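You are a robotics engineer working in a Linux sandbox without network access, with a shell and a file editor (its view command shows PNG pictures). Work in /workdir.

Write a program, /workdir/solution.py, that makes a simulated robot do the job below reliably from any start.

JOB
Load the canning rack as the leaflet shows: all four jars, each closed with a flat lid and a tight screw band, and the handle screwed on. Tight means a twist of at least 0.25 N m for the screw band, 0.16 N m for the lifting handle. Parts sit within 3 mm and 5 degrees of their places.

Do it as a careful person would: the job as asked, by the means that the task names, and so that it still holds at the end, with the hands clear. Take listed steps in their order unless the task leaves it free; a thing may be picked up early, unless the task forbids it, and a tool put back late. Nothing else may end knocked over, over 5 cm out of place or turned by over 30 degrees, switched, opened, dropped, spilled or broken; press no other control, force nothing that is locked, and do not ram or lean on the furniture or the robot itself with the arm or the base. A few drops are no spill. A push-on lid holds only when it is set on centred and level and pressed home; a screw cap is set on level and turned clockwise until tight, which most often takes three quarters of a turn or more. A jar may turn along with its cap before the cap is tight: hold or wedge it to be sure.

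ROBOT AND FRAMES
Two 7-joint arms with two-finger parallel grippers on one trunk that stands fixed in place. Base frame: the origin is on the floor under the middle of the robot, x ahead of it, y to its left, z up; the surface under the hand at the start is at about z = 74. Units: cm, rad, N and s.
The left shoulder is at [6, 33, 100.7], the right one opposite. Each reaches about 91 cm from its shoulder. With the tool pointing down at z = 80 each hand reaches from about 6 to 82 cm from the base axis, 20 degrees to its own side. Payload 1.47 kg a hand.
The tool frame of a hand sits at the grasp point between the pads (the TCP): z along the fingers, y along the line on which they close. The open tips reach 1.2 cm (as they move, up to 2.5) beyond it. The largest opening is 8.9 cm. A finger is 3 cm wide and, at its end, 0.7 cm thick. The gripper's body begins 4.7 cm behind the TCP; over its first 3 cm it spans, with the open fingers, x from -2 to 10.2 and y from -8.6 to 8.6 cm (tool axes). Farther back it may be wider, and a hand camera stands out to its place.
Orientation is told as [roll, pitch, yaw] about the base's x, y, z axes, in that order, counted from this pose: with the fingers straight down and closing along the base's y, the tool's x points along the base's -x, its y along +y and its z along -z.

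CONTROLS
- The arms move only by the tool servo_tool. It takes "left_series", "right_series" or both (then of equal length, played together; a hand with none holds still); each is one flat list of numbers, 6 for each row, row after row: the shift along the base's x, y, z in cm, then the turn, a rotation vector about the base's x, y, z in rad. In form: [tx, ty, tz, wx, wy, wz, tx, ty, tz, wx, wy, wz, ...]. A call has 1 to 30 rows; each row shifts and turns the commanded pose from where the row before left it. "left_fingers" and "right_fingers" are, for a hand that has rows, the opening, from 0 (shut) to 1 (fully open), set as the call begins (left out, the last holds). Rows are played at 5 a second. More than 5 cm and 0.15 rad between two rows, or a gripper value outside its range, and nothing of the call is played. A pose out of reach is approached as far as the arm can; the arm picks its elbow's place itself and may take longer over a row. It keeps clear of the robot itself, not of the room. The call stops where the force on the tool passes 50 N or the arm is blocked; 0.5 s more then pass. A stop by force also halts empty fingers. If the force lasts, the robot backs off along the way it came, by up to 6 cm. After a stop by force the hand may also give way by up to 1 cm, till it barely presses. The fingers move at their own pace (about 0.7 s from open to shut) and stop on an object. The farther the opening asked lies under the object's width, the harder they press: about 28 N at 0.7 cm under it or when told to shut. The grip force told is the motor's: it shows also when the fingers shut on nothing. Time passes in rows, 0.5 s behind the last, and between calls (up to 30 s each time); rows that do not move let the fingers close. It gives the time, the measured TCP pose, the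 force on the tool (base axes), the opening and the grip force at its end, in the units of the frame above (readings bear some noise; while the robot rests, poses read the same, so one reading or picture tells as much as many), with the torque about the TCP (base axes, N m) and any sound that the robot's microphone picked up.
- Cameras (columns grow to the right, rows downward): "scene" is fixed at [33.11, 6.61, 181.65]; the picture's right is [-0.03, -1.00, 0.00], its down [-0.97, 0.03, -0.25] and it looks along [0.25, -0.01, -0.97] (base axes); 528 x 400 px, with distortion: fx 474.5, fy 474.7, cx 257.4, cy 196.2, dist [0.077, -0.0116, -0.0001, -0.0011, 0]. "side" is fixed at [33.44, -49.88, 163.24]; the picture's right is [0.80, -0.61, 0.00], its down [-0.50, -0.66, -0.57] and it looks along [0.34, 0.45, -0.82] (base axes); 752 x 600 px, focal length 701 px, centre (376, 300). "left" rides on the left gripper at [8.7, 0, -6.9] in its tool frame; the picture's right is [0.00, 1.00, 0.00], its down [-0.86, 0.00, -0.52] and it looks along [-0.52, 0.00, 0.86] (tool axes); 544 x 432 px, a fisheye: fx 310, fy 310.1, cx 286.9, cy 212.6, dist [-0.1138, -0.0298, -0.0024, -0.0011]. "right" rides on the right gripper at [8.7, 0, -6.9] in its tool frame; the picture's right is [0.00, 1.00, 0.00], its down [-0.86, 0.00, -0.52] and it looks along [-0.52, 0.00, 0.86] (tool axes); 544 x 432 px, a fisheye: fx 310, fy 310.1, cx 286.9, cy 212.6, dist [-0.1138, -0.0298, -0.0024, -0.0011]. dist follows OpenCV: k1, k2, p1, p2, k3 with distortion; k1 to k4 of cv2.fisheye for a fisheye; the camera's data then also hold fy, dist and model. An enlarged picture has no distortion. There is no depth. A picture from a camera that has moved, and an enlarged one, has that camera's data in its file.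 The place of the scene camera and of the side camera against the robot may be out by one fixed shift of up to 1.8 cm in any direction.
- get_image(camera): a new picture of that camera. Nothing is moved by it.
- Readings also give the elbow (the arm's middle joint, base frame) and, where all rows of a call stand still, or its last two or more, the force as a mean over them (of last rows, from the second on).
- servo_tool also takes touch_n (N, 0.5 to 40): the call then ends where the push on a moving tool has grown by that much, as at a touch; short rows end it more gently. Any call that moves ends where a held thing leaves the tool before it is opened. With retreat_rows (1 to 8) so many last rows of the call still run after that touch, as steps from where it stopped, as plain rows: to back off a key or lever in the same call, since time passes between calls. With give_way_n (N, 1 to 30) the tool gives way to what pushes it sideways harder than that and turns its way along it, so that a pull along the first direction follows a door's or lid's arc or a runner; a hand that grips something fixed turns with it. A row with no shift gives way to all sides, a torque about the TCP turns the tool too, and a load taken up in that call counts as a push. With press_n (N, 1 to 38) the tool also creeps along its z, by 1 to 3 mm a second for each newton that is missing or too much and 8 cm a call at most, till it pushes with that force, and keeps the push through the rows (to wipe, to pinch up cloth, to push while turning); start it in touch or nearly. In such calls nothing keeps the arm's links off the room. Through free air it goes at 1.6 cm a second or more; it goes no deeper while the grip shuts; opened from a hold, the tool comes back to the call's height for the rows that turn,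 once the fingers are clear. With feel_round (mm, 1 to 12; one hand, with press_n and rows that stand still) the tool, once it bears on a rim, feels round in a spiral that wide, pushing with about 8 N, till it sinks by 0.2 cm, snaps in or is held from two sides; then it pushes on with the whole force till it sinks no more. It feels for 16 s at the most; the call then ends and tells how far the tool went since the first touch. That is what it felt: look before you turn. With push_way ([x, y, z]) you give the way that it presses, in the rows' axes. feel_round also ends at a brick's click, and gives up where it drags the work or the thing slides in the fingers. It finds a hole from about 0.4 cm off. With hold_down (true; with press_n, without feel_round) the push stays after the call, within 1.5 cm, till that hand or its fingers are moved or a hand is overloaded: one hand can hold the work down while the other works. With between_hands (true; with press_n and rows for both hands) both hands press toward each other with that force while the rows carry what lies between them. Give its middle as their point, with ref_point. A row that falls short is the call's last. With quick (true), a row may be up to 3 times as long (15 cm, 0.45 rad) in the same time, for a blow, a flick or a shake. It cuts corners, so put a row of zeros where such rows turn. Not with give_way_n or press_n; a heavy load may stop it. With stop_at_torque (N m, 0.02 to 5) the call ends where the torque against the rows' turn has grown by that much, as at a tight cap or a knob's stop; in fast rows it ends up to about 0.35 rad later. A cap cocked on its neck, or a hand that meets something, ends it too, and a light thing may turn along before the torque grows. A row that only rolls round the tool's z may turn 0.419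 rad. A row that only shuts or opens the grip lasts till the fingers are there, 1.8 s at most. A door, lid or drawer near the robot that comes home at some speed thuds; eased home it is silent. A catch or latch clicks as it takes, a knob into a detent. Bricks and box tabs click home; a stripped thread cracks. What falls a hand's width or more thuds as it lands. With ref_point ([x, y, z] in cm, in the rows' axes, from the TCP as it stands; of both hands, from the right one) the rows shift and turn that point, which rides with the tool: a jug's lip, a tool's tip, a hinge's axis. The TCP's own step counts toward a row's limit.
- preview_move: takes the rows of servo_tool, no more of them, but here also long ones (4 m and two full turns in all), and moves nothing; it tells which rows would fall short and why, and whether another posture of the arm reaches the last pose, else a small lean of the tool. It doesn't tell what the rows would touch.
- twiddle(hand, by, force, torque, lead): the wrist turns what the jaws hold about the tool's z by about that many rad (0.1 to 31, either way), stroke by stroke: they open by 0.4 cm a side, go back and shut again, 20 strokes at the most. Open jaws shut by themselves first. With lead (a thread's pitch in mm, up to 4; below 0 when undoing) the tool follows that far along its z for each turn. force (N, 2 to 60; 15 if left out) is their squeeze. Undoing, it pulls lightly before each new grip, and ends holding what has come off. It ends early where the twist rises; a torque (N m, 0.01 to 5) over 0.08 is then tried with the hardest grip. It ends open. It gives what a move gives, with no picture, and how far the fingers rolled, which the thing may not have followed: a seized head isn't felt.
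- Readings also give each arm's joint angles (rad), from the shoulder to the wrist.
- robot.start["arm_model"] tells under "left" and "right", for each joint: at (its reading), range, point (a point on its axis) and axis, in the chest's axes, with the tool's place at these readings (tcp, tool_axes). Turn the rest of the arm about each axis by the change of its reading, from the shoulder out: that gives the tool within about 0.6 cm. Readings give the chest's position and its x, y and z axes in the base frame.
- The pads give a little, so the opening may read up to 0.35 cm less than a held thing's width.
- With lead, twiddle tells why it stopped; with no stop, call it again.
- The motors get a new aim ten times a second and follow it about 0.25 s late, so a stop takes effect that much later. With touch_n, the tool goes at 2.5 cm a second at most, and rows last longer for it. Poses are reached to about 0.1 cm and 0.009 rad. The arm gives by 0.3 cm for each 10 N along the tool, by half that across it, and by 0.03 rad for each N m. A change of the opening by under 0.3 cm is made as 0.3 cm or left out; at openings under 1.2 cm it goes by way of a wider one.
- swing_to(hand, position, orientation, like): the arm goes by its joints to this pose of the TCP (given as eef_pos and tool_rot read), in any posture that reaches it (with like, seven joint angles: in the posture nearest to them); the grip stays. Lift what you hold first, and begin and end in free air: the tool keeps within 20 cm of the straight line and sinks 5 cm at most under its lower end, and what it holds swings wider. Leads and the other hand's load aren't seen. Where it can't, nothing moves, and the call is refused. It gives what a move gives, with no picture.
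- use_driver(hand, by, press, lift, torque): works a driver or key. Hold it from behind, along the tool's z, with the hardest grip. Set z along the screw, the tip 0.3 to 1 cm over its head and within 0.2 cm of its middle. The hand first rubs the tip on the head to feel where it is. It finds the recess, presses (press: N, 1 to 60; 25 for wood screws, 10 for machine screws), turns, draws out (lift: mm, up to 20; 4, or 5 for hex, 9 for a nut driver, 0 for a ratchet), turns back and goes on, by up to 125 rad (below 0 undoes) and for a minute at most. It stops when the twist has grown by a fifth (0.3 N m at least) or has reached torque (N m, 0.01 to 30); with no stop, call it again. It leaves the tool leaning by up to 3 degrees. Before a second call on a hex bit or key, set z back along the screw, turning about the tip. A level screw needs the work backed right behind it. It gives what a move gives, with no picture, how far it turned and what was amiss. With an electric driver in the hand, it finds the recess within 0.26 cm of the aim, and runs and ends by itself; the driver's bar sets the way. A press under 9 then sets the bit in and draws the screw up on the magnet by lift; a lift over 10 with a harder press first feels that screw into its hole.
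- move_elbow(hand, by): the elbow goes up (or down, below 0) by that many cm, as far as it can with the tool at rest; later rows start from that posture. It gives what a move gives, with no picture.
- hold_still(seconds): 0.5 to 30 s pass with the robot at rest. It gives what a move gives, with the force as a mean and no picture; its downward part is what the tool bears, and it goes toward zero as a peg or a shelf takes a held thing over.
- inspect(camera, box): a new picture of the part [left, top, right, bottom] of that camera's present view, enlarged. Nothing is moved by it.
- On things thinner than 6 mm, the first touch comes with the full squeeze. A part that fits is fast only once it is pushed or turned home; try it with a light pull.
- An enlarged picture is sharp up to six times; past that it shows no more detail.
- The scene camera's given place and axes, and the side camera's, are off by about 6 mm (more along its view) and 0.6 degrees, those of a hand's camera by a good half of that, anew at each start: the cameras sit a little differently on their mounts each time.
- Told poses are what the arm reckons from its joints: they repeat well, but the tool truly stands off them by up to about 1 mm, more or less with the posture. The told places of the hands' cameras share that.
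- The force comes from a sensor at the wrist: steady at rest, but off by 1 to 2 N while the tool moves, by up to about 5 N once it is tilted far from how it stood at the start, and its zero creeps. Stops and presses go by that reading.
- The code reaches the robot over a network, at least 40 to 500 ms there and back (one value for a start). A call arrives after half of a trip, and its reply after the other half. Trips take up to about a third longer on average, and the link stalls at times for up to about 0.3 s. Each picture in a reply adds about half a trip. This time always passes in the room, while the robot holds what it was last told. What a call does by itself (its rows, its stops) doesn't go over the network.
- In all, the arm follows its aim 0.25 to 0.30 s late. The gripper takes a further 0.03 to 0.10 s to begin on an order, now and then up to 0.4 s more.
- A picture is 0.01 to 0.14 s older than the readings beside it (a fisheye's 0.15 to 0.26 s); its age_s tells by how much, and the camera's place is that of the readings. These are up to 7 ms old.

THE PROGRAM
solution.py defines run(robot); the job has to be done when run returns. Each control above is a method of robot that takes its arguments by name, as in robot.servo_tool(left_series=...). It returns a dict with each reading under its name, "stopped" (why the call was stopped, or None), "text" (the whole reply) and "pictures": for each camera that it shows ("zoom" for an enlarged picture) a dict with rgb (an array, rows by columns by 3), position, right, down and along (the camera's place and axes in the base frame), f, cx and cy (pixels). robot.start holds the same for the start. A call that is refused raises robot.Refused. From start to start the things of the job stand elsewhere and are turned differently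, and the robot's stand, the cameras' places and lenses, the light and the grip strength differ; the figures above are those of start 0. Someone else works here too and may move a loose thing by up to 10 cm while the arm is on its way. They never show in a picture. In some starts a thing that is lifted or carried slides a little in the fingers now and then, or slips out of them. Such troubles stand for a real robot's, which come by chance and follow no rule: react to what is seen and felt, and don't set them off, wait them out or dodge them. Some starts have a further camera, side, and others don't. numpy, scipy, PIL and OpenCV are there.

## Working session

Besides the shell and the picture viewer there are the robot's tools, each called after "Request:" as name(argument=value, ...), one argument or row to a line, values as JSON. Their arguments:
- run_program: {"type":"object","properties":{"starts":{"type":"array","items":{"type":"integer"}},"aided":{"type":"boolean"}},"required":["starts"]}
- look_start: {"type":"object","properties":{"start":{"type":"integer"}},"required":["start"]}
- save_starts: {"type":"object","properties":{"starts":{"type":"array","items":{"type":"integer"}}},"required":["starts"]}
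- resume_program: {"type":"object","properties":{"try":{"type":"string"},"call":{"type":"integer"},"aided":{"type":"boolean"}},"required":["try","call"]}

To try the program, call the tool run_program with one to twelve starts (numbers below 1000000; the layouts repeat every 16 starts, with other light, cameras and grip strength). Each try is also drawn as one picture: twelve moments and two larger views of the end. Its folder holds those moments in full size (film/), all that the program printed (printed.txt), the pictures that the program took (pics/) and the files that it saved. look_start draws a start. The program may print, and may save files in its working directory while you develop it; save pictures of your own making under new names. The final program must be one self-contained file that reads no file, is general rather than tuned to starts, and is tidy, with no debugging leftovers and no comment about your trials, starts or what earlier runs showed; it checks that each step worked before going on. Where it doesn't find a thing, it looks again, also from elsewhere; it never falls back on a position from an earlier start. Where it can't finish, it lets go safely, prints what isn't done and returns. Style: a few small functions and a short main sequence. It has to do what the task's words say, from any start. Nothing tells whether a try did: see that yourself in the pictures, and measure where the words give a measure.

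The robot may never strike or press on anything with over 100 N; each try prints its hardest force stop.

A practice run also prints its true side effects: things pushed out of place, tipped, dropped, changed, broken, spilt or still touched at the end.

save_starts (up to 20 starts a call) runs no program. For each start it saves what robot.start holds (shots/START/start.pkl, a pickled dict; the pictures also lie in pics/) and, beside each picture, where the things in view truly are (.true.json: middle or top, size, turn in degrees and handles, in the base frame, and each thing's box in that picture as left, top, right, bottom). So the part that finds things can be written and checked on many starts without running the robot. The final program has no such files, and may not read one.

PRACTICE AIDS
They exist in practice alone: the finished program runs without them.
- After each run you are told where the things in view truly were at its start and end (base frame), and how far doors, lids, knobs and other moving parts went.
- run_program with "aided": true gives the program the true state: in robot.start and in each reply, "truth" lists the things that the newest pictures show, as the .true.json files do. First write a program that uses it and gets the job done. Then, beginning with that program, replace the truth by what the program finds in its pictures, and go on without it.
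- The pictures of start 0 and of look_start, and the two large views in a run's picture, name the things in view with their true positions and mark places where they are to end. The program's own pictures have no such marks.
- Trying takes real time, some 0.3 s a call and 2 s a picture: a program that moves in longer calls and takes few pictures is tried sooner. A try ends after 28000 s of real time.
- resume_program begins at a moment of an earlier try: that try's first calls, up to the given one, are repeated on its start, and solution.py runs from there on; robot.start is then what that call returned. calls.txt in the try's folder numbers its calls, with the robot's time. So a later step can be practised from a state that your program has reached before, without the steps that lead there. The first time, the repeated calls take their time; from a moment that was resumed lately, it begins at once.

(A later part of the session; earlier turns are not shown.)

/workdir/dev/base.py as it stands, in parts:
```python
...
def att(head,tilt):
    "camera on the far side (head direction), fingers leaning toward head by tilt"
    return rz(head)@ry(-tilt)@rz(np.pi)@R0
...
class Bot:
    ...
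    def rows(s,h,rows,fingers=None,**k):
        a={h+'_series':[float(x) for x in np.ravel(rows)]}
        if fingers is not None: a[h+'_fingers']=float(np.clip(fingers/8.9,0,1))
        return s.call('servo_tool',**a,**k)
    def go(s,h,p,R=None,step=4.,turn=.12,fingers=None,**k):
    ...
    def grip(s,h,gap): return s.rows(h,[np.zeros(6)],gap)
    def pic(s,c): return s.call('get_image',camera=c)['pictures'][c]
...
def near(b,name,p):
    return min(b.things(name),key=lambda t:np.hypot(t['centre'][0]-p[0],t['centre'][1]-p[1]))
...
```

```bash
cd /workdir; d=$(ls -d runs/* | tail -1); cat $d/printed.txt | cut -c1-200 | head -24
```

```text
regrip t 86.2 left [63.81, 11.21, 83.33] [0.0, 0.003, -2.841] F [0.3, 0.1, 0.0] T [-0.02, 0.02, -0.01] gap 5.35 27.5 stop 
F8 turn0 tcp [63.88, 11.19, 83.3] F [-2.6, 1.8, 7.0] T [0.03, 0.01, 0.04] | band [63.9, 11.3, 81.5] -53.0 jar [63.9, 11.3] 180.0 0 rel 127.0 rack 105.0 
F8 turn1 tcp [63.88, 11.2, 83.26] F [-2.9, 1.9, 8.4] T [0.05, 0.04, 0.03] | band [63.9, 11.3, 81.4] -81.0 jar [63.9, 11.3] 180.0 0 rel 99.0 rack 105.0 
F8 turn2 tcp [63.86, 11.17, 83.23] F [-2.5, 1.6, 7.1] T [-0.03, 0.15, 0.03] | band [63.9, 11.3, 81.4] -110.0 jar [63.9, 11.3] 179.0 0 rel 71.0 rack 105.0 
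F8 turn3 tcp [63.86, 11.17, 83.2] F [-2.0, 1.9, 6.6] T [0.05, 0.06, 0.0] | band [63.9, 11.3, 81.4] -138.0 jar [63.9, 11.3] 179.0 0 rel 43.0 rack 105.0 
regrip t 102.6 left [63.71, 11.17, 83.29] [0.005, -0.002, -2.845] F [-0.1, 0.1, 0.0] T [0.0, -0.02, -0.01] gap 5.35 27.3 stop 
F8 turn0 tcp [63.79, 11.22, 83.25] F [-3.4, 2.7, 9.6] T [0.02, 0.07, 0.03] | band [63.9, 11.3, 81.4] -167.0 jar [63.9, 11.3] 174.0 0 rel 19.0 rack 105.0 
F8 turn1 tcp [63.8, 11.22, 83.22] F [-2.5, 2.8, 7.2] T [-0.06, 0.13, 0.03] | band [63.9, 11.3, 81.3] 165.0 jar [63.9, 11.3] 172.0 0 rel 353.0 rack 105.0 
F8 turn2 tcp [63.85, 11.28, 83.2] F [-3.0, 3.2, 8.9] T [-0.03, 0.15, 0.02] | band [63.9, 11.3, 81.3] 136.0 jar [63.9, 11.3] 172.0 0 rel 324.0 rack 105.0 
F8 turn3 tcp [63.87, 11.26, 83.17] F [-0.2, 2.0, 7.6] T [0.04, 0.06, -0.03] | band [63.9, 11.2, 81.3] 107.0 jar [63.9, 11.2] 171.0 0 rel 296.0 rack 105.0 
regrip t 118.7 left [63.78, 11.19, 83.21] [-0.002, 0.002, -2.841] F [-0.1, 0.1, 2.4] T [0.03, 0.03, -0.01] gap 5.35 27.8 stop 
F8 turn0 tcp [63.83, 11.18, 83.18] F [-0.9, 0.6, 6.3] T [0.01, 0.07, 0.02] | band [63.9, 11.3, 81.2] 79.0 jar [63.9, 11.3] 168.0 0 rel 271.0 rack 105.0 
F8 turn1 tcp [63.85, 11.2, 83.16] F [-1.3, 1.4, 7.8] T [-0.02, 0.05, 0.03] | band [63.9, 11.3, 81.2] 50.0 jar [63.9, 11.3] 168.0 0 rel 242.0 rack 105.0 
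F8 turn2 tcp [63.86, 11.17, 83.14] F [-0.8, 1.0, 7.2] T [0.03, 0.11, 0.05] | band [63.9, 11.3, 81.2] 21.0 jar [63.9, 11.3] 148.0 0 rel 233.0 rack 105.0 
F8 turn3 tcp [63.87, 11.23, 83.12] F [-2.3, 1.7, 9.0] T [0.05, 0.15, 0.06] | band [63.9, 11.3, 81.2] -7.0 jar [63.9, 11.3] 120.0 0 rel 233.0 rack 105.0 
pressed tcp [63.88, 11.12, 84.3] F [-3.2, 0.1, 13.6] T [0.06, 0.1, 0.0] | band [63.9, 11.4, 81.2] -7.0 jar [63.9, 11.4] 120.0 0 rel 233.0 rack 105.0 
top F15 turn0 tcp [63.93, 11.14, 84.36] F [-3.9, 1.7, 15.4] T [0.08, 0.16, 0.0] | band [63.9, 11.4, 81.2] -20.0 jar [63.9, 11.4] 107.0 0 rel 233.0 rack 105.0 
top F15 turn1 tcp [63.9, 11.12, 84.34] F [-4.0, 1.4, 15.4] T [0.08, 0.16, 0.06] | band [63.9, 11.4, 81.2] -34.0 jar [63.9, 11.4] 95.0 0 rel 231.0 rack 105.0 
top F15 turn2 tcp [63.92, 11.14, 84.34] F [-3.8, 0.7, 15.4] T [0.02, 0.16, 0.08] | band [63.9, 11.4, 81.2] -47.0 jar [63.9, 11.4] 81.0 0 rel 232.0 rack 105.0 
top F15 turn3 tcp [63.91, 11.09, 84.33] F [-5.5, 0.9, 15.8] T [-0.03, 0.24, 0.08] | band [63.9, 11.4, 81.2] -58.0 jar [63.9, 11.4] 70.0 0 rel 232.0 rack 105.0 
top F15 turn4 tcp [63.93, 11.05, 84.33] F [-2.9, 0.6, 14.9] T [0.05, 0.22, 0.12] | band [63.9, 11.4, 81.2] -71.0 jar [63.9, 11.4] 58.0 0 rel 231.0 rack 105.0 
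top F15 turn5 tcp [63.88, 11.01, 84.33] F [-3.6, -0.4, 15.7] T [0.04, 0.3, 0.07] | band [63.9, 11.4, 81.2] -83.0 jar [63.9, 11.4] 46.0 0 rel 231.0 rack 105.0 
pressed tcp [63.94, 10.98, 84.32] F [-8.8, 3.4, 25.9] T [0.34, 0.39, 0.02] | band [63.9, 11.3, 81.2] -83.0 jar [63.9, 11.3] 46.0 0 rel 231.0 rack 105.0 
top F25 turn0 tcp [63.95, 11.0, 84.33] F [-8.6, 2.8, 24.7] T [0.27, 0.31, 0.17] | band [64.0, 11.4, 81.2] -96.0 jar [64.0, 11.4] 34.0 0 rel 230.0 rack 105.0 
```

```bash
cd /workdir; sed -n '1,3p;98,108p' runs/011_start0/calls.txt; cat > dev/e9.py <<'E'
def rel(b,h,K,tag=''):
    b.pic(h); t=near(b,'canning jar',K);u=near(b,'screw band',K); s=b.st
    print(tag,'tcp',s[h+'_eef_pos'],s[h+'_tool_rot'],'| band',u['centre'],u['yaw'],'jar',t['centre'],t['yaw'],t['tilt'],'rel',(u['yaw']-t['yaw'])%360,'rack',near(b,'canning rack',K)['centre'][:2],near(b,'canning rack',K)['yaw'],(s['stopped'] or ''))
    return np.array(u['centre'])
def run(robot):
    b=Bot(robot); h='left'; K=np.array([63.8,11.3,0])
    b.grip(h,6.5); b.go(h,[63.78,11.17,85],att(-1.0,0))
    for N,F,d in [(10,0,(0,1)),(10,6,(0,1)),(10,12,(0,1)),(15,12,(0,1)),(15,18,(0,1)),(10,12,(1,0)),(5,8,(0,1))]:
        K=rel(b,h,K,f'=== N{N} F{F} {d}')
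        b.grip(h,6.5); b.go(h,[K[0],K[1]-.13,83.0],att(0.4,0)); b.grip(h,0)
        w=np.array([F*d[0],F*d[1],-N],float); P=np.linalg.norm(w); kw=dict(press_n=float(P),push_way=list(w/P))
        b.rows(h,[np.zeros(6)]*10,**kw); rel(b,h,K,'pressed')
        for i in range(12):
            r=b.rows(h,[[0,0,0,0,0,-.03]]*2,**kw); print('   ',b.st[h+'_ft_force'],b.st[h+'_wrist_torque'],b.st[h+'_finger_gap'],r['stopped'] or '')
        rel(b,h,K,'turned')
        b.grip(h,6.5)
    rel(b,h,K)
E
cat dev/base.py dev/e9.py > solution.py
```

```text
1 4.1 s swing_to
2 5.8 s servo_tool
3 7.2 s servo_tool
98 122.1 s servo_tool
99 122.3 s get_image
100 123.9 s servo_tool
101 124.2 s get_image
102 125.8 s servo_tool
103 126.0 s get_image
104 127.7 s servo_tool
105 129.5 s servo_tool
106 133.0 s servo_tool
107 133.9 s servo_tool
108 136.3 s servo_tool
```

Request:
resume_program(
  try="011_start0",
  call=103,
  aided=true,
)

```text
start 0: the program ran to its end; ended at 301 s after 143 calls; force stops 0; side effects: none; picture: runs/012_start0/film.png
truly, at the start (base frame, cm): canning rack middle [69.5, 8.1, 75.4], turned 105.0 degrees; canning jar middle [70.3, 33.3, 77.3], turned -16.0 degrees; flat lid middle [52.0, 17.0, 76.2], turned -90.0 degrees; canning jar middle [66.4, 25.3, 77.3], turned -177.0 degrees; flat lid middle [52.0, 9.0, 76.2], turned -90.0 degrees; canning jar middle [79.8, 46.5, 77.3], turned 151.0 degrees; flat lid middle [52.0, 1.0, 76.2], turned -90.0 degrees; canning jar middle [86.8, 34.0, 77.3], turned 166.0 degrees; flat lid middle [52.0, -7.0, 76.2], turned -90.0 degrees; screw band middle [61.1, -14.5, 74.7], turned -176.0 degrees; screw band middle [80.7, -21.1, 74.7], turned -177.0 degrees; screw band middle [42.1, -3.6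, 74.7], turned 98.0 degrees; screw band middle [51.7, -17.6, 74.7], turned 9.0 degrees; lifting handle middle [63.0, -36.6, 75.7], turned 157.0 degrees; lid stand middle [52.0, 5.0, 75.0], turned -90.0 degrees
truly, at the end (base frame, cm): canning rack middle [70.3, 12.4, 75.4], turned 83.0 degrees; canning jar middle [70.3, 33.3, 77.3], turned -16.0 degrees; flat lid middle [66.3, 17.7, 81.5], turned -19.0 degrees; canning jar middle [66.2, 17.7, 78.2], turned -92.0 degrees; flat lid middle [52.0, 9.0, 76.2], turned -90.0 degrees; canning jar middle [79.8, 46.5, 77.3], turned 151.0 degrees; flat lid middle [52.0, 1.0, 76.2], turned -90.0 degrees; canning jar middle [86.8, 34.0, 77.3], turned 166.0 degrees; flat lid middle [52.0, -7.0, 76.2], turned -90.0 degrees; screw band middle [61.1, -14.5, 74.7], turned -176.0 degrees; screw band middle [80.7, -21.1, 74.7], turned -177.0 degrees; screw band middle [66.2, 17.7, 81.2], turned 139.0 degrees; screw band middle [51.7, -17.6, 74.7], turned 9.0 degrees; lifting handle middle [63.0, -36.6, 75.7], turned 157.0 degrees; lid stand middle [52.0, 5.0, 75.0], turned -90.0 degrees; leaflet middle [96.5, -2.3, 87.3], turned -88.0 degrees
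.08, 0.03, 0.18] 5.28 
    [-3.4, -8.1, 26.3] [0.07, 0.03, 0.21] 5.28 
    [-3.8, -7.9, 27.8] [-0.06, 0.12, 0.2] 5.28 
turned tcp [64.03, 15.84, 81.85] [0.002, 0.009, 2.826] | band [64.3, 15.9, 81.2] -160.0 jar [64.3, 15.9, 78.2] -31.0 0 rel 231.0 rack [69.1, 11.2] 92.0 
=== N10 F12 (1, 0) tcp [64.06, 15.81, 81.79] [0.002, 0.007, 2.824] | band [64.3, 15.9, 81.2] -160.0 jar [64.3, 15.9, 78.2] -31.0 0 rel 231.0 rack [69.1, 11.2] 92.0 
pressed tcp [64.63, 16.87, 80.93] [-0.012, -0.023, -2.738] | band [65.4, 17.3, 81.2] -140.0 jar [65.4, 17.3, 78.2] -11.0 0 rel 231.0 rack [69.8, 12.4] 88.0 
    [-4.8, 0.1, 13.3] [0.23, 0.1, 0.1] 5.47 
    [-8.2, 1.2, 16.2] [0.23, 0.13, 0.1] 5.47 
    [-3.0, -0.3, 12.3] [0.05, 0.09, 0.06] 5.47 
    [-4.6, 1.2, 13.9] [0.26, 0.09, 0.09] 5.47 
    [-4.7, 1.2, 14.5] [0.04, 0.0, 0.12] 5.47 
    [-7.2, 2.5, 16.9] [-0.01, -0.01, 0.15] 5.47 
    [-6.0, 2.6, 16.5] [0.02, 0.01, 0.14] 5.47 
    [-5.8, 2.6, 16.4] [0.15, -0.05, 0.13] 5.47 
    [-5.8, 3.2, 16.3] [-0.07, -0.01, 0.14] 5.47 
    [-5.7, 3.8, 16.4] [0.15, -0.02, 0.12] 5.47 
    [-6.0, 3.6, 16.4] [0.02, -0.02, 0.09] 5.47 
    [-6.1, 3.8, 15.9] [-0.02, -0.02, 0.18] 5.47 
turned tcp [65.32, 17.24, 80.92] [-0.011, -0.021, 2.834] | band [66.1, 17.1, 81.2] 180.0 jar [66.1, 17.2, 78.2] -51.0 0 rel 231.0 rack [70.2, 12.1] 85.0 
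=== N5 F8 (0, 1) tcp [65.32, 17.21, 80.89] [-0.011, -0.021, 2.832] | band [66.1, 17.2, 81.2] 180.0 jar [66.1, 17.2, 78.2] -51.0 0 rel 231.0 rack [70.2, 12.1] 85.0 
pressed tcp [65.92, 17.18, 82.02] [0.014, 0.0, -2.756] | band [66.2, 17.4, 81.2] 179.0 jar [66.1, 17.3, 78.2] -52.0 1 rel 231.0 rack [70.3, 12.1] 85.0 
    [-2.9, -3.5, 8.5] [0.08, 0.0, 0.07] 5.33 
    [-3.5, -3.0, 9.8] [0.03, 0.01, 0.07] 5.33 
    [-1.5, -3.6, 9.2] [0.08, -0.01, 0.06] 5.33 
    [-1.9, -4.3, 10.3] [0.03, 0.02, 0.06] 5.33 
    [-2.6, -3.8, 10.8] [0.09, 0.01, 0.04] 5.33 
    [-4.1, -3.7, 11.4] [-0.02, 0.07, 0.06] 5.33 
    [-1.7, -4.1, 10.4] [0.0, 0.04, 0.09] 5.33 
    [-2.4, -3.3, 10.8] [0.1, 0.02, 0.08] 5.33 
    [-2.4, -3.7, 10.5] [0.03, -0.01, 0.08] 5.33 
    [-2.3, -3.9, 11.7] [-0.02, 0.05, 0.07] 5.33 
    [-3.1, -4.2, 12.1] [0.02, 0.0, 0.04] 5.33 
    [-3.2, -3.2, 12.5] [0.1, 0.0, 0.05] 5.33 
turned tcp [66.0, 17.71, 81.96] [0.007, 0.011, 2.812] | band [66.2, 17.8, 81.2] 139.0 jar [66.2, 17.7, 78.2] -92.0 0 rel 231.0 rack [70.3, 12.4] 83.0 
 tcp [65.98, 17.75, 81.96] [0.005, 0.01, 2.81] | band [66.2, 17.7, 81.2] 139.0 jar [66.2, 17.7, 78.2] -92.0 0 rel 231.0 rack [70.3, 12.4] 83.0
```

```bash
cd /workdir; d=$(ls -d runs/* | tail -1); cat $d/printed.txt | cut -c1-220
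```

```text
=== N10 F0 (0, 1) tcp [63.74, 11.05, 84.55] [0.005, -0.002, 2.143] | band [63.9, 11.3, 81.2] -7.0 jar [63.9, 11.3, 78.2] 120.0 0 rel 233.0 rack [69.5, 8.0] 105.0 
pressed tcp [63.91, 11.24, 82.95] [-0.004, 0.0, -2.74] | band [63.9, 11.3, 81.2] -8.0 jar [63.9, 11.3, 78.2] 119.0 0 rel 233.0 rack [69.5, 8.0] 105.0 
    [-2.8, 1.5, 8.1] [-0.02, 0.02, 0.06] 5.28 
    [-4.1, 1.6, 10.0] [0.09, 0.06, 0.05] 5.28 
    [-3.6, 1.3, 10.2] [0.08, 0.02, 0.07] 5.28 
    [-2.7, 1.5, 8.8] [0.04, 0.03, 0.04] 5.28 
    [-4.8, 2.2, 10.9] [0.04, -0.03, 0.1] 5.28 
    [-3.7, 1.6, 9.2] [0.08, -0.01, 0.06] 5.28 
    [-4.3, 1.7, 10.7] [0.14, 0.01, 0.06] 5.28 
    [-4.5, 2.1, 10.5] [0.03, -0.01, 0.07] 5.28 
    [-3.7, 1.6, 9.3] [0.04, -0.04, 0.04] 5.28 
    [-3.2, 1.7, 8.6] [0.01, -0.07, 0.04] 5.28 
    [-3.6, 1.0, 9.9] [0.04, -0.02, 0.06] 5.28 
    [-4.6, 1.7, 10.4] [0.05, 0.02, 0.1] 5.28 
turned tcp [63.98, 11.24, 82.88] [-0.003, 0.002, 2.829] | band [63.9, 11.4, 81.2] -50.0 jar [63.9, 11.4, 78.2] 78.0 0 rel 232.0 rack [69.5, 8.0] 105.0 
=== N10 F6 (0, 1) tcp [63.99, 11.25, 82.89] [-0.002, 0.002, 2.829] | band [63.9, 11.4, 81.2] -50.0 jar [63.9, 11.4, 78.2] 78.0 0 rel 232.0 rack [69.5, 8.0] 105.0 
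pressed tcp [63.82, 11.29, 82.28] [0.009, 0.003, -2.754] | band [63.9, 11.4, 81.2] -50.0 jar [63.9, 11.4, 78.2] 78.0 0 rel 232.0 rack [69.5, 8.0] 105.0 
    [-5.8, -2.9, 12.3] [0.03, 0.04, 0.12] 5.33 
    [-5.5, -2.6, 12.3] [0.05, 0.04, 0.1] 5.33 
    [-2.9, -3.8, 10.0] [0.06, 0.0, 0.02] 5.33 
    [-5.2, -2.6, 12.5] [0.02, 0.05, 0.07] 5.33 
    [-3.9, -1.7, 12.2] [0.04, -0.03, 0.04] 5.33 
    [-3.9, -1.8, 12.1] [0.07, -0.01, 0.09] 5.33 
    [-3.0, -3.5, 10.5] [0.06, 0.01, 0.08] 5.33 
    [-3.3, -3.4, 11.5] [-0.08, 0.02, 0.07] 5.33 
    [-4.7, -2.6, 12.6] [-0.04, 0.02, 0.07] 5.33 
    [-3.6, -2.7, 11.8] [0.07, -0.03, 0.06] 5.33 
    [-3.8, -2.8, 11.9] [-0.09, -0.02, 0.05] 5.33 
    [-3.2, -2.8, 11.4] [-0.09, 0.03, 0.05] 5.33 
turned tcp [63.89, 11.39, 82.12] [0.003, 0.005, 2.815] | band [63.9, 11.5, 81.2] -91.0 jar [63.9, 11.5, 78.2] 38.0 0 rel 231.0 rack [69.6, 8.0] 105.0 
=== N10 F12 (0, 1) tcp [63.88, 11.39, 82.12] [0.003, 0.005, 2.813] | band [63.9, 11.5, 81.2] -91.0 jar [63.9, 11.5, 78.2] 38.0 0 rel 231.0 rack [69.6, 8.0] 105.0 
pressed tcp [63.99, 12.59, 82.05] [0.01, 0.002, -2.747] | band [63.9, 12.6, 81.2] -93.0 jar [63.9, 12.6, 78.2] 36.0 0 rel 231.0 rack [69.4, 8.8] 102.0 
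    [-2.5, -4.1, 13.9] [0.05, 0.03, 0.11] 5.33 
    [-0.5, -5.7, 11.2] [0.05, 0.04, 0.1] 5.33 
    [-2.9, -6.0, 15.8] [0.09, 0.18, 0.14] 5.33 
    [-3.2, -6.2, 16.8] [0.1, 0.07, 0.13] 5.33 
    [-2.0, -6.2, 16.3] [0.07, 0.07, 0.07] 5.33 
    [-2.1, -6.7, 15.9] [0.04, 0.13, 0.03] 5.33 
    [-2.0, -6.4, 16.1] [0.01, 0.0, 0.07] 5.33 
    [-2.2, -5.6, 16.2] [0.1, 0.13, 0.08] 5.33 
    [-2.7, -5.2, 16.8] [0.16, -0.03, 0.17] 5.33 
    [-1.8, -6.2, 16.3] [-0.01, -0.01, 0.15] 5.33 
    [-2.6, -6.0, 18.1] [-0.03, -0.02, 0.11] 5.33 
    [-3.6, -5.5, 17.4] [-0.06, -0.03, 0.12] 5.33 
turned tcp [64.03, 13.05, 81.88] [0.004, 0.003, 2.819] | band [63.8, 13.2, 81.2] -134.0 jar [63.8, 13.2, 78.2] -5.0 0 rel 231.0 rack [69.2, 9.2] 98.0 
=== N15 F12 (0, 1) tcp [64.02, 13.05, 81.88] [0.004, 0.003, 2.819] | band [63.8, 13.2, 81.2] -134.0 jar [63.8, 13.2, 78.2] -5.0 0 rel 231.0 rack [69.2, 9.2] 98.0 
pressed tcp [63.72, 13.75, 81.93] [0.009, -0.007, -2.747] | band [63.7, 13.8, 81.2] -101.0 jar [63.7, 13.8, 78.2] 28.0 0 rel 231.0 rack [69.0, 9.7] 98.0 
    [-4.3, -7.6, 19.7] [0.06, 0.29, 0.17] 5.25 
    [-3.7, -6.4, 17.9] [-0.01, 0.17, 0.13] 5.25 
    [-4.9, -6.4, 19.8] [0.09, 0.2, 0.13] 5.25 
    [-4.7, -6.6, 19.5] [0.09, 0.2, 0.13] 5.25 
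    [-2.3, -6.2, 17.8] [0.08, 0.02, 0.08] 5.25 
    [-3.5, -5.9, 19.0] [0.04, 0.0, 0.09] 5.25 
    [-4.5, -6.6, 21.4] [0.14, 0.15, 0.15] 5.25 
    [-5.8, -5.6, 20.6] [-0.03, 0.02, 0.18] 5.25 
    [-3.4, -5.6, 19.3] [-0.07, 0.17, 0.14] 5.25 
    [-4.9, -6.3, 20.2] [-0.02, -0.03, 0.1] 5.25 
    [-3.7, -6.8, 19.4] [0.01, -0.06, 0.1] 5.25 
    [-2.3, -6.1, 19.1] [-0.04, 0.22, 0.1] 5.25 
turned tcp [63.81, 13.96, 81.93] [0.0, 0.006, 2.819] | band [63.8, 14.1, 81.2] -142.0 jar [63.8, 14.1, 78.2] -13.0 0 rel 231.0 rack [68.9, 9.8] 96.0 
=== N15 F18 (0, 1) tcp [63.82, 13.96, 81.9] [0.0, 0.006, 2.817] | band [63.8, 14.1, 81.2] -142.0 jar [63.8, 14.1, 78.2] -13.0 0 rel 231.0 rack [68.9, 9.8] 96.0 
pressed tcp [63.85, 15.31, 81.86] [0.014, -0.011, -2.747] | band [64.1, 15.5, 81.2] -119.0 jar [64.1, 15.5, 78.2] 10.0 1 rel 231.0 rack [69.1, 10.9] 94.0 
    [-4.4, -6.7, 24.9] [0.2, 0.11, 0.11] 5.28 
    [-4.6, -7.5, 26.0] [0.05, 0.19, 0.13] 5.28 
    [-4.9, -7.6, 26.0] [-0.01, 0.15, 0.18] 5.28 
    [-3.9, -7.5, 26.9] [0.01, 0.19, 0.18] 5.28 
    [-4.2, -8.0, 26.8] [-0.05, 0.14, 0.16] 5.28 
    [-4.7, -8.1, 26.7] [0.07, 0.1, 0.16] 5.28 
    [-3.8, -7.1, 26.0] [0.04, 0.15, 0.13] 5.28 
    [-5.0, -7.4, 27.1] [0.1, 0.12, 0.11] 5.28 
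    [-3.9, -8.3, 26.6] [0.06, 0.04, 0.22] 5.28 
    [-3.4, -8.2, 26.2] [0.08, 0.03, 0.18] 5.28 
    [-3.4, -8.1, 26.3] [0.07, 0.03, 0.21] 5.28 
    [-3.8, -7.9, 27.8] [-0.06, 0.12, 0.2] 5.28 
turned tcp [64.03, 15.84, 81.85] [0.002, 0.009, 2.826] | band [64.3, 15.9, 81.2] -160.0 jar [64.3, 15.9, 78.2] -31.0 0 rel 231.0 rack [69.1, 11.2] 92.0 
=== N10 F12 (1, 0) tcp [64.06, 15.81, 81.79] [0.002, 0.007, 2.824] | band [64.3, 15.9, 81.2] -160.0 jar [64.3, 15.9, 78.2] -31.0 0 rel 231.0 rack [69.1, 11.2] 92.0 
pressed tcp [64.63, 16.87, 80.93] [-0.012, -0.023, -2.738] | band [65.4, 17.3, 81.2] -140.0 jar [65.4, 17.3, 78.2] -11.0 0 rel 231.0 rack [69.8, 12.4] 88.0 
    [-4.8, 0.1, 13.3] [0.23, 0.1, 0.1] 5.47 
    [-8.2, 1.2, 16.2] [0.23, 0.13, 0.1] 5.47 
    [-3.0, -0.3, 12.3] [0.05, 0.09, 0.06] 5.47 
    [-4.6, 1.2, 13.9] [0.26, 0.09, 0.09] 5.47 
    [-4.7, 1.2, 14.5] [0.04, 0.0, 0.12] 5.47 
    [-7.2, 2.5, 16.9] [-0.01, -0.01, 0.15] 5.47 
    [-6.0, 2.6, 16.5] [0.02, 0.01, 0.14] 5.47 
    [-5.8, 2.6, 16.4] [0.15, -0.05, 0.13] 5.47 
    [-5.8, 3.2, 16.3] [-0.07, -0.01, 0.14] 5.47 
    [-5.7, 3.8, 16.4] [0.15, -0.02, 0.12] 5.47 
    [-6.0, 3.6, 16.4] [0.02, -0.02, 0.09] 5.47 
    [-6.1, 3.8, 15.9] [-0.02, -0.02, 0.18] 5.47 
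turned tcp [65.32, 17.24, 80.92] [-0.011, -0.021, 2.834] | band [66.1, 17.1, 81.2] 180.0 jar [66.1, 17.2, 78.2] -51.0 0 rel 231.0 rack [70.2, 12.1] 85.0 
=== N5 F8 (0, 1) tcp [65.32, 17.21, 80.89] [-0.011, -0.021, 2.832] | band [66.1, 17.2, 81.2] 180.0 jar [66.1, 17.2, 78.2] -51.0 0 rel 231.0 rack [70.2, 12.1] 85.0 
pressed tcp [65.92, 17.18, 82.02] [0.014, 0.0, -2.756] | band [66.2, 17.4, 81.2] 179.0 jar [66.1, 17.3, 78.2] -52.0 1 rel 231.0 rack [70.3, 12.1] 85.0 
    [-2.9, -3.5, 8.5] [0.08, 0.0, 0.07] 5.33 
    [-3.5, -3.0, 9.8] [0.03, 0.01, 0.07] 5.33 
    [-1.5, -3.6, 9.2] [0.08, -0.01, 0.06] 5.33 
    [-1.9, -4.3, 10.3] [0.03, 0.02, 0.06] 5.33 
    [-2.6, -3.8, 10.8] [0.09, 0.01, 0.04] 5.33 
    [-4.1, -3.7, 11.4] [-0.02, 0.07, 0.06] 5.33 
    [-1.7, -4.1, 10.4] [0.0, 0.04, 0.09] 5.33 
    [-2.4, -3.3, 10.8] [0.1, 0.02, 0.08] 5.33 
    [-2.4, -3.7, 10.5] [0.03, -0.01, 0.08] 5.33 
    [-2.3, -3.9, 11.7] [-0.02, 0.05, 0.07] 5.33 
    [-3.1, -4.2, 12.1] [0.02, 0.0, 0.04] 5.33 
    [-3.2, -3.2, 12.5] [0.1, 0.0, 0.05] 5.33 
turned tcp [66.0, 17.71, 81.96] [0.007, 0.011, 2.812] | band [66.2, 17.8, 81.2] 139.0 jar [66.2, 17.7, 78.2] -92.0 0 rel 231.0 rack [70.3, 12.4] 83.0 
 tcp [65.98, 17.75, 81.96] [0.005, 0.01, 2.81] | band [66.2, 17.7, 81.2] 139.0 jar [66.2, 17.7, 78.2] -92.0 0 rel 231.0 rack [70.3, 12.4] 83.0 
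```

```bash
cd /workdir; cat > dev/e10.py <<'E'
def rel(b,h,K,tag=''):
    b.pic(h); t=near(b,'canning jar',K);u=near(b,'screw band',K); s=b.st
    print(tag,'tcp',s[h+'_eef_pos'],s[h+'_tool_rot'],'| band',u['centre'],u['yaw'],'jar',t['centre'],t['yaw'],t['tilt'],'rel',(u['yaw']-t['yaw'])%360,'rack',near(b,'canning rack',K)['centre'][:2],near(b,'canning rack',K)['yaw'],(s['stopped'] or ''))
    return np.array(u['centre'])
def ft(b,h): print('   ',b.st[h+'_eef_pos'],b.st[h+'_ft_force'],b.st[h+'_wrist_torque'],b.st[h+'_finger_gap'],b.st['stopped'] or '')
def run(robot):
    b=Bot(robot); h='left'; K=np.array([63.8,11.3,0])
    b.grip(h,6.5); b.go(h,[63.78,11.17,85],att(-1.0,0))
    for N,Fk in ((38,0),(46,0),(46,.2)):
        K=rel(b,h,K,f'top {N} {Fk}')
        b.go(h,[K[0],K[1]-.13,85],att(0.,0),fingers=3.7); b.go(h,[K[0],K[1]-.13,84.4]); b.grip(h,3.7)
        def trim():
            f=np.array(b.st[h+'_ft_force']); e=np.array([-Fk*f[2],0,N])-f
            return np.r_[np.clip([-e[0]*.012,-e[1]*.012,-e[2]*.012],-.2,.2),0,0,0]
        for i in range(8):
            b.rows(h,[trim()]); ft(b,h)
        print('turn')
        for i in range(14):
            b.rows(h,[trim()+[0,0,0,0,0,-.05]]); ft(b,h)
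        rel(b,h,K,'turned')
        b.rows(h,[[0,0,1.5,0,0,0]])
    print('pad slip')
    K=rel(b,h,K)
    b.go(h,[K[0],K[1]-.13,85],att(0.,0),fingers=6.5); b.go(h,[K[0],K[1]-.13,83.0]); b.grip(h,0)
    for i in range(10): b.rows(h,[[-.02,0,-.1,0,0,0]]); ft(b,h)
    print('drag rack')
    b.rows(h,[[0,0,.6,0,0,0]]); b.rows(h,[[0,-1,0,0,0,0]]*9); ft(b,h); rel(b,h,K)
    b.grip(h,6.5); b.rows(h,[[0,0,4,0,0,0]]*2)
    print('table')
    b.go(h,[45,32,90],att(0,0),fingers=3.7); b.go(h,[45,32,76.6]); b.rows(h,[np.zeros(6)]*10,press_n=20)
    for i in range(5): b.rows(h,[[0,.1,0,0,0,0]]*3,press_n=20); ft(b,h)
    b.rows(h,[[0,0,4,0,0,0]]*2)
E
cat dev/base.py dev/e10.py > solution.py
```

```text
(no output)
```

Request:
resume_program(
  try="011_start0",
  call=103,
  aided=true,
)

```text
start 0: the program ran to its end; ended at 258 s after 114 calls; force stops 1, the hardest at 50 N; side effects: none; picture: runs/013_start0/film.png
truly, at the start (base frame, cm): canning rack middle [69.5, 8.1, 75.4], turned 105.0 degrees; canning jar middle [70.3, 33.3, 77.3], turned -16.0 degrees; flat lid middle [52.0, 17.0, 76.2], turned -90.0 degrees; canning jar middle [66.4, 25.3, 77.3], turned -177.0 degrees; flat lid middle [52.0, 9.0, 76.2], turned -90.0 degrees; canning jar middle [79.8, 46.5, 77.3], turned 151.0 degrees; flat lid middle [52.0, 1.0, 76.2], turned -90.0 degrees; canning jar middle [86.8, 34.0, 77.3], turned 166.0 degrees; flat lid middle [52.0, -7.0, 76.2], turned -90.0 degrees; screw band middle [61.1, -14.5, 74.7], turned -176.0 degrees; screw band middle [80.7, -21.1, 74.7], turned -177.0 degrees; screw band middle [42.1, -3.6, 74.7], turned 98.0 degrees; screw band middle [51.7, -17.6, 74.7], turned 9.0 degrees; lifting handle middle [63.0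, -36.6, 75.7], turned 157.0 degrees; lid stand middle [52.0, 5.0, 75.0], turned -90.0 degrees
truly, at the end (base frame, cm): canning rack middle [69.9, 0.4, 75.4], turned 116.0 degrees; canning jar middle [70.3, 33.3, 77.3], turned -16.0 degrees; flat lid middle [63.6, 2.5, 81.5], turned -144.0 degrees; canning jar middle [63.6, 2.5, 78.2], turned 143.0 degrees; flat lid middle [52.0, 9.0, 76.2], turned -90.0 degrees; canning jar middle [79.8, 46.5, 77.3], turned 151.0 degrees; flat lid middle [52.0, 1.0, 76.2], turned -90.0 degrees; canning jar middle [86.8, 34.0, 77.3], turned 166.0 degrees; flat lid middle [52.0, -7.0, 76.2], turned -90.0 degrees; screw band middle [61.1, -14.5, 74.7], turned -176.0 degrees; screw band middle [80.7, -21.1, 74.7], turned -177.0 degrees; screw band middle [63.6, 2.5, 81.2], turned 11.0 degrees; screw band middle [51.7, -17.6, 74.7], turned 9.0 degrees; lifting handle middle [63.0, -36.6, 75.7], turned 157.0 degrees; lid stand middle [52.0, 5.0, 75.0], turned -90.0 degrees
, -1.6, 19.7] [-0.04, 0.12, 0.01] 4.28 
    [63.95, 10.41, 83.2] [-1.2, -2.5, 18.5] [-0.13, -0.15, 0.04] 4.15 
    [63.98, 10.48, 83.05] [-3.0, -1.0, 20.0] [-0.09, -0.19, 0.03] 4.45 
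    [64.03, 10.53, 83.04] [-3.7, 0.0, 22.3] [-0.08, -0.19, 0.11] 4.45 
    [64.08, 10.55, 82.9] [-4.4, 1.4, 23.5] [-0.05, -0.19, 0.09] 4.67 
    [64.07, 10.62, 82.12] [-0.2, -0.7, 15.3] [-0.07, -0.11, 0.02] 5.8 
    [64.08, 10.67, 81.81] [0.8, 0.0, 13.8] [0.04, -0.07, 0.04] 6.15 
    [64.16, 10.63, 82.15] [-3.6, 0.4, 10.8] [-0.08, -0.11, 0.04] 5.8 stopped in row 1 (left hand): the held thing left the tool; the commanded pose is now the measured one
    [64.22, 10.61, 82.29] [-4.0, 1.4, 15.4] [0.0, -0.11, 0.08] 5.6 
    [64.28, 10.71, 82.01] [-3.6, 1.3, 14.1] [0.08, -0.12, 0.09] 5.95 
turned tcp [64.28, 10.71, 82.01] [0.014, 0.021, 2.443] | band [64.0, 11.5, 81.2] -11.0 jar [63.9, 11.5, 78.3] 121.0 1 rel 228.0 rack [69.5, 8.1] 104.0 
pad slip
 tcp [64.19, 10.6, 83.23] [0.017, 0.021, 2.438] | band [64.0, 11.4, 81.2] -10.0 jar [63.9, 11.5, 78.2] 121.0 1 rel 229.0 rack [69.5, 8.1] 104.0 
    [63.96, 11.25, 83.04] [0.0, 0.4, 1.6] [0.08, 0.01, 0.01] 5.25 
    [63.96, 11.25, 83.04] [-0.7, 0.6, 3.8] [0.09, 0.04, 0.01] 5.25 
    [63.95, 11.25, 83.04] [0.6, 0.5, 4.5] [0.09, 0.06, -0.01] 5.25 
    [63.95, 11.25, 83.04] [-0.2, 0.7, 6.2] [0.11, 0.11, -0.01] 5.25 
    [63.96, 11.25, 83.04] [-0.8, 1.0, 7.6] [0.13, 0.13, 0.0] 5.25 
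    [63.96, 11.24, 83.04] [-1.7, 1.5, 9.2] [0.12, 0.15, 0.0] 5.25 
    [63.98, 11.24, 83.04] [-2.3, 1.9, 10.6] [0.13, 0.14, 0.0] 5.25 
    [64.0, 11.23, 83.04] [-1.4, 1.9, 11.5] [0.13, 0.13, -0.01] 5.25 
    [64.01, 11.23, 83.04] [-2.3, 2.2, 13.1] [0.15, 0.13, -0.01] 5.25 
    [64.01, 11.23, 83.04] [-3.1, 2.7, 14.6] [0.14, 0.14, -0.01] 5.25 
drag rack
    [63.88, 2.38, 82.98] [-0.3, 2.6, 6.3] [0.15, 0.03, 0.01] 5.25 
 tcp [63.88, 2.38, 82.98] [-0.002, -0.009, -3.136] | band [63.7, 2.5, 81.2] 11.0 jar [63.7, 2.5, 78.2] 143.0 0 rel 228.0 rack [69.9, 0.4] 116.0 
table
    [45.07, 31.99, 76.45] [-7.3, -4.6, 19.7] [-0.28, 0.2, 0.06] 3.48 
    [45.11, 32.04, 76.43] [-7.2, -9.1, 19.6] [-0.43, 0.21, 0.05] 3.55 
    [45.16, 32.3, 76.43] [-5.3, -9.1, 18.5] [-0.52, 0.28, 0.03] 3.55 
    [45.19, 32.64, 76.5] [-1.5, -0.5, 3.0] [0.06, 0.02, 0.04] 3.75 stopped in row 3 (left hand): the force on the tool passed its limit at 50 N (the readings are from after the stop); the commanded pose is now the measured one
    [45.28, 33.02, 76.44] [-6.9, 0.2, 17.3] [-0.04, 0.09, -0.03] 3.45
```

```bash
cd /workdir; d=$(ls -d runs/* | tail -1); cat $d/printed.txt | cut -c1-220 | head -75
```

```text
top 38 0 tcp [63.77, 11.05, 84.55] [0.005, -0.002, 2.143] | band [63.9, 11.3, 81.2] -7.0 jar [63.9, 11.3, 78.2] 120.0 0 rel 233.0 rack [69.5, 8.0] 105.0 
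    [63.9, 11.14, 84.37] [-0.2, -0.2, 2.4] [0.07, -0.01, 0.01] 3.67 
    [63.91, 11.13, 84.37] [-1.9, 0.7, 4.9] [0.07, 0.02, 0.0] 3.67 
    [63.91, 11.12, 84.37] [-3.6, 1.5, 8.2] [0.09, 0.08, 0.0] 3.67 
    [63.9, 11.14, 84.36] [-2.6, 0.6, 10.0] [0.09, 0.07, 0.01] 3.73 
    [63.91, 11.13, 84.35] [-3.9, 1.0, 13.1] [0.13, 0.1, 0.0] 3.73 
    [63.9, 11.12, 84.35] [-3.4, 1.1, 15.4] [0.16, 0.12, 0.0] 3.75 
    [63.9, 11.11, 84.34] [-4.7, 1.8, 18.3] [0.19, 0.17, 0.0] 3.8 
    [63.9, 11.07, 84.36] [-3.8, 0.7, 20.7] [0.18, 0.26, 0.01] 3.48 
turn
    [63.9, 11.07, 84.35] [-5.5, 2.0, 23.5] [0.15, 0.28, 0.14] 3.45 
    [63.89, 11.08, 84.35] [-5.0, 2.1, 25.9] [0.14, 0.3, 0.17] 3.48 
    [63.88, 11.04, 84.35] [-3.9, 1.2, 27.0] [0.15, 0.28, 0.14] 3.48 
    [63.87, 11.06, 84.34] [-5.6, 2.2, 30.2] [0.12, 0.39, 0.16] 3.52 
    [63.87, 11.04, 84.34] [-2.8, 1.6, 30.3] [0.07, 0.34, 0.13] 3.52 
    [63.88, 11.02, 84.33] [-3.5, 2.0, 31.5] [0.19, 0.32, 0.22] 3.55 
    [63.87, 11.07, 84.34] [-2.0, 0.3, 30.8] [0.06, 0.29, 0.14] 3.52 
    [63.85, 11.03, 84.33] [-3.5, 1.1, 33.3] [0.16, 0.24, 0.17] 3.55 
    [63.83, 11.05, 84.36] [-3.5, 1.7, 34.2] [0.19, 0.38, 0.17] 3.55 
    [63.81, 11.05, 84.36] [-2.7, 0.9, 34.0] [0.19, 0.31, 0.2] 3.55 
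    [63.8, 11.06, 84.35] [-3.2, 1.2, 35.0] [0.18, 0.45, 0.17] 3.6 
    [63.78, 11.02, 84.35] [-3.7, 0.8, 35.3] [0.16, 0.32, 0.18] 3.6 
    [63.75, 10.97, 84.34] [-2.1, 0.5, 34.8] [0.21, 0.24, 0.15] 3.6 
    [63.76, 10.98, 84.34] [-1.5, 0.1, 36.2] [0.2, 0.28, 0.13] 3.6 
turned tcp [63.76, 10.98, 84.34] [-0.009, 0.023, 2.449] | band [63.9, 11.3, 81.2] -45.0 jar [63.9, 11.3, 78.2] 85.0 0 rel 230.0 rack [69.5, 8.0] 105.0 
top 46 0 tcp [63.51, 11.18, 84.39] [-0.007, 0.014, 2.443] | band [63.6, 11.5, 81.2] -46.0 jar [63.7, 11.5, 78.2] 84.0 1 rel 230.0 rack [69.5, 8.0] 105.0 
    [63.49, 11.4, 84.36] [-2.1, 0.7, 12.5] [0.03, -0.03, -0.02] 3.35 
    [63.49, 11.41, 84.35] [-1.8, 0.5, 14.6] [-0.03, -0.02, -0.02] 3.4 
    [63.49, 11.4, 84.35] [-3.0, 0.9, 17.7] [0.01, 0.05, -0.01] 3.45 
    [63.5, 11.39, 84.34] [-3.9, 1.1, 19.1] [0.06, 0.05, -0.01] 3.45 
    [63.52, 11.38, 84.34] [-2.8, 1.3, 21.4] [0.05, 0.11, -0.01] 3.45 
    [63.54, 11.37, 84.33] [-4.5, 2.0, 24.6] [0.08, 0.15, -0.01] 3.48 
    [63.54, 11.38, 84.32] [-3.9, 1.4, 26.9] [0.04, 0.17, -0.01] 3.52 
    [63.54, 11.39, 84.31] [-3.0, 1.4, 29.3] [0.03, 0.18, -0.01] 3.55 
turn
    [63.63, 11.35, 84.3] [-3.4, 1.5, 31.5] [0.02, 0.16, 0.09] 3.55 
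    [63.63, 11.31, 84.29] [-4.5, 2.0, 34.3] [0.05, 0.22, 0.16] 3.6 
    [63.62, 11.35, 84.17] [-1.2, 0.7, 32.7] [0.0, 0.13, -0.01] 4.12 
    [63.65, 11.38, 84.2] [-1.7, 1.7, 33.5] [0.04, 0.14, 0.0] 3.92 
    [63.66, 11.38, 84.19] [0.0, 0.9, 34.3] [0.02, 0.07, 0.2] 3.95 
    [63.67, 11.39, 84.33] [-3.0, 2.3, 41.7] [0.2, 0.36, -0.15] 3.4 
    [63.66, 11.35, 84.28] [-2.4, 1.4, 39.0] [0.15, 0.1, -0.23] 3.65 
    [63.63, 11.36, 83.73] [-0.4, 0.8, 35.4] [0.05, 0.14, -0.14] 5.47 
    [63.67, 11.31, 84.08] [-5.0, 2.1, 43.6] [0.03, 0.26, 0.22] 4.15 
    [63.64, 11.29, 84.13] [-2.1, 0.0, 42.3] [0.03, 0.22, 0.26] 4.0 
    [63.66, 11.32, 84.13] [-2.5, 1.1, 42.7] [0.05, 0.24, 0.21] 4.0 
    [63.67, 11.31, 84.12] [-3.4, 1.4, 44.2] [0.12, 0.24, 0.25] 4.05 
    [63.63, 11.3, 84.12] [-0.7, -1.0, 43.1] [0.06, 0.18, 0.25] 4.0 
    [63.58, 11.27, 84.14] [-0.1, -0.6, 43.4] [0.14, 0.17, 0.2] 4.0 
turned tcp [63.58, 11.27, 84.14] [-0.008, 0.024, 2.451] | band [63.9, 11.3, 81.2] -49.0 jar [63.9, 11.3, 78.2] 83.0 0 rel 228.0 rack [69.5, 8.0] 105.0 
top 46 0.2 tcp [63.32, 11.46, 84.38] [-0.007, 0.014, 2.44] | band [63.6, 11.5, 81.2] -49.0 jar [63.6, 11.5, 78.2] 82.0 1 rel 229.0 rack [69.5, 8.0] 105.0 
    [63.5, 11.42, 84.25] [-2.2, -0.1, 19.6] [-0.07, -0.09, -0.02] 3.6 
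    [63.51, 11.4, 84.24] [-4.0, 0.7, 22.8] [-0.02, -0.05, -0.01] 3.65 
    [63.57, 11.37, 84.21] [-4.7, 1.4, 25.6] [-0.02, 0.0, -0.01] 3.67 
    [63.59, 10.87, 83.94] [-0.3, 0.4, 3.2] [0.02, -0.02, 0.0] 3.8 stopped in row 1 (left hand): the held thing left the tool; the commanded pose is now the measured one
    [63.67, 10.85, 83.93] [-1.5, 0.4, 5.9] [0.02, -0.02, 0.01] 3.85 
    [63.67, 10.85, 83.91] [-1.9, 0.1, 8.2] [0.01, -0.01, 0.02] 3.88 
    [63.68, 10.83, 83.88] [-3.0, 0.6, 11.0] [0.02, 0.03, 0.04] 3.92 
    [63.7, 10.8, 83.88] [-3.8, 1.0, 12.9] [0.03, 0.04, 0.05] 3.95 
turn
    [63.75, 10.79, 83.82] [-3.0, 0.0, 15.1] [0.02, 0.06, 0.08] 4.0 
    [63.81, 10.71, 83.75] [-3.3, 0.2, 17.4] [0.0, 0.1, 0.11] 4.08 
    [63.84, 10.65, 83.68] [-2.8, 0.4, 19.0] [0.01, 0.1, 0.09] 4.12 
    [63.87, 10.59, 83.59] [-3.0, -0.3, 19.7] [0.02, 0.09, 0.06] 4.2 
    [63.91, 10.48, 83.45] [-2.5, -1.6, 19.7] [-0.04, 0.12, 0.01] 4.28 
    [63.95, 10.41, 83.2] [-1.2, -2.5, 18.5] [-0.13, -0.15, 0.04] 4.15 
    [63.98, 10.48, 83.05] [-3.0, -1.0, 20.0] [-0.09, -0.19, 0.03] 4.45 
    [64.03, 10.53, 83.04] [-3.7, 0.0, 22.3] [-0.08, -0.19, 0.11] 4.45 
    [64.08, 10.55, 82.9] [-4.4, 1.4, 23.5] [-0.05, -0.19, 0.09] 4.67 
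    [64.07, 10.62, 82.12] [-0.2, -0.7, 15.3] [-0.07, -0.11, 0.02] 5.8 
    [64.08, 10.67, 81.81] [0.8, 0.0, 13.8] [0.04, -0.07, 0.04] 6.15 
    [64.16, 10.63, 82.15] [-3.6, 0.4, 10.8] [-0.08, -0.11, 0.04] 5.8 stopped in row 1 (left hand): the held thing left the tool; the commanded pose is now the measured one
    [64.22, 10.61, 82.29] [-4.0, 1.4, 15.4] [0.0, -0.11, 0.08] 5.6 
    [64.28, 10.71, 82.01] [-3.6, 1.3, 14.1] [0.08, -0.12, 0.09] 5.95 
turned tcp [64.28, 10.71, 82.01] [0.014, 0.021, 2.443] | band [64.0, 11.5, 81.2] -11.0 jar [63.9, 11.5, 78.3] 121.0 1 rel 228.0 rack [69.5, 8.1] 104.0 
```

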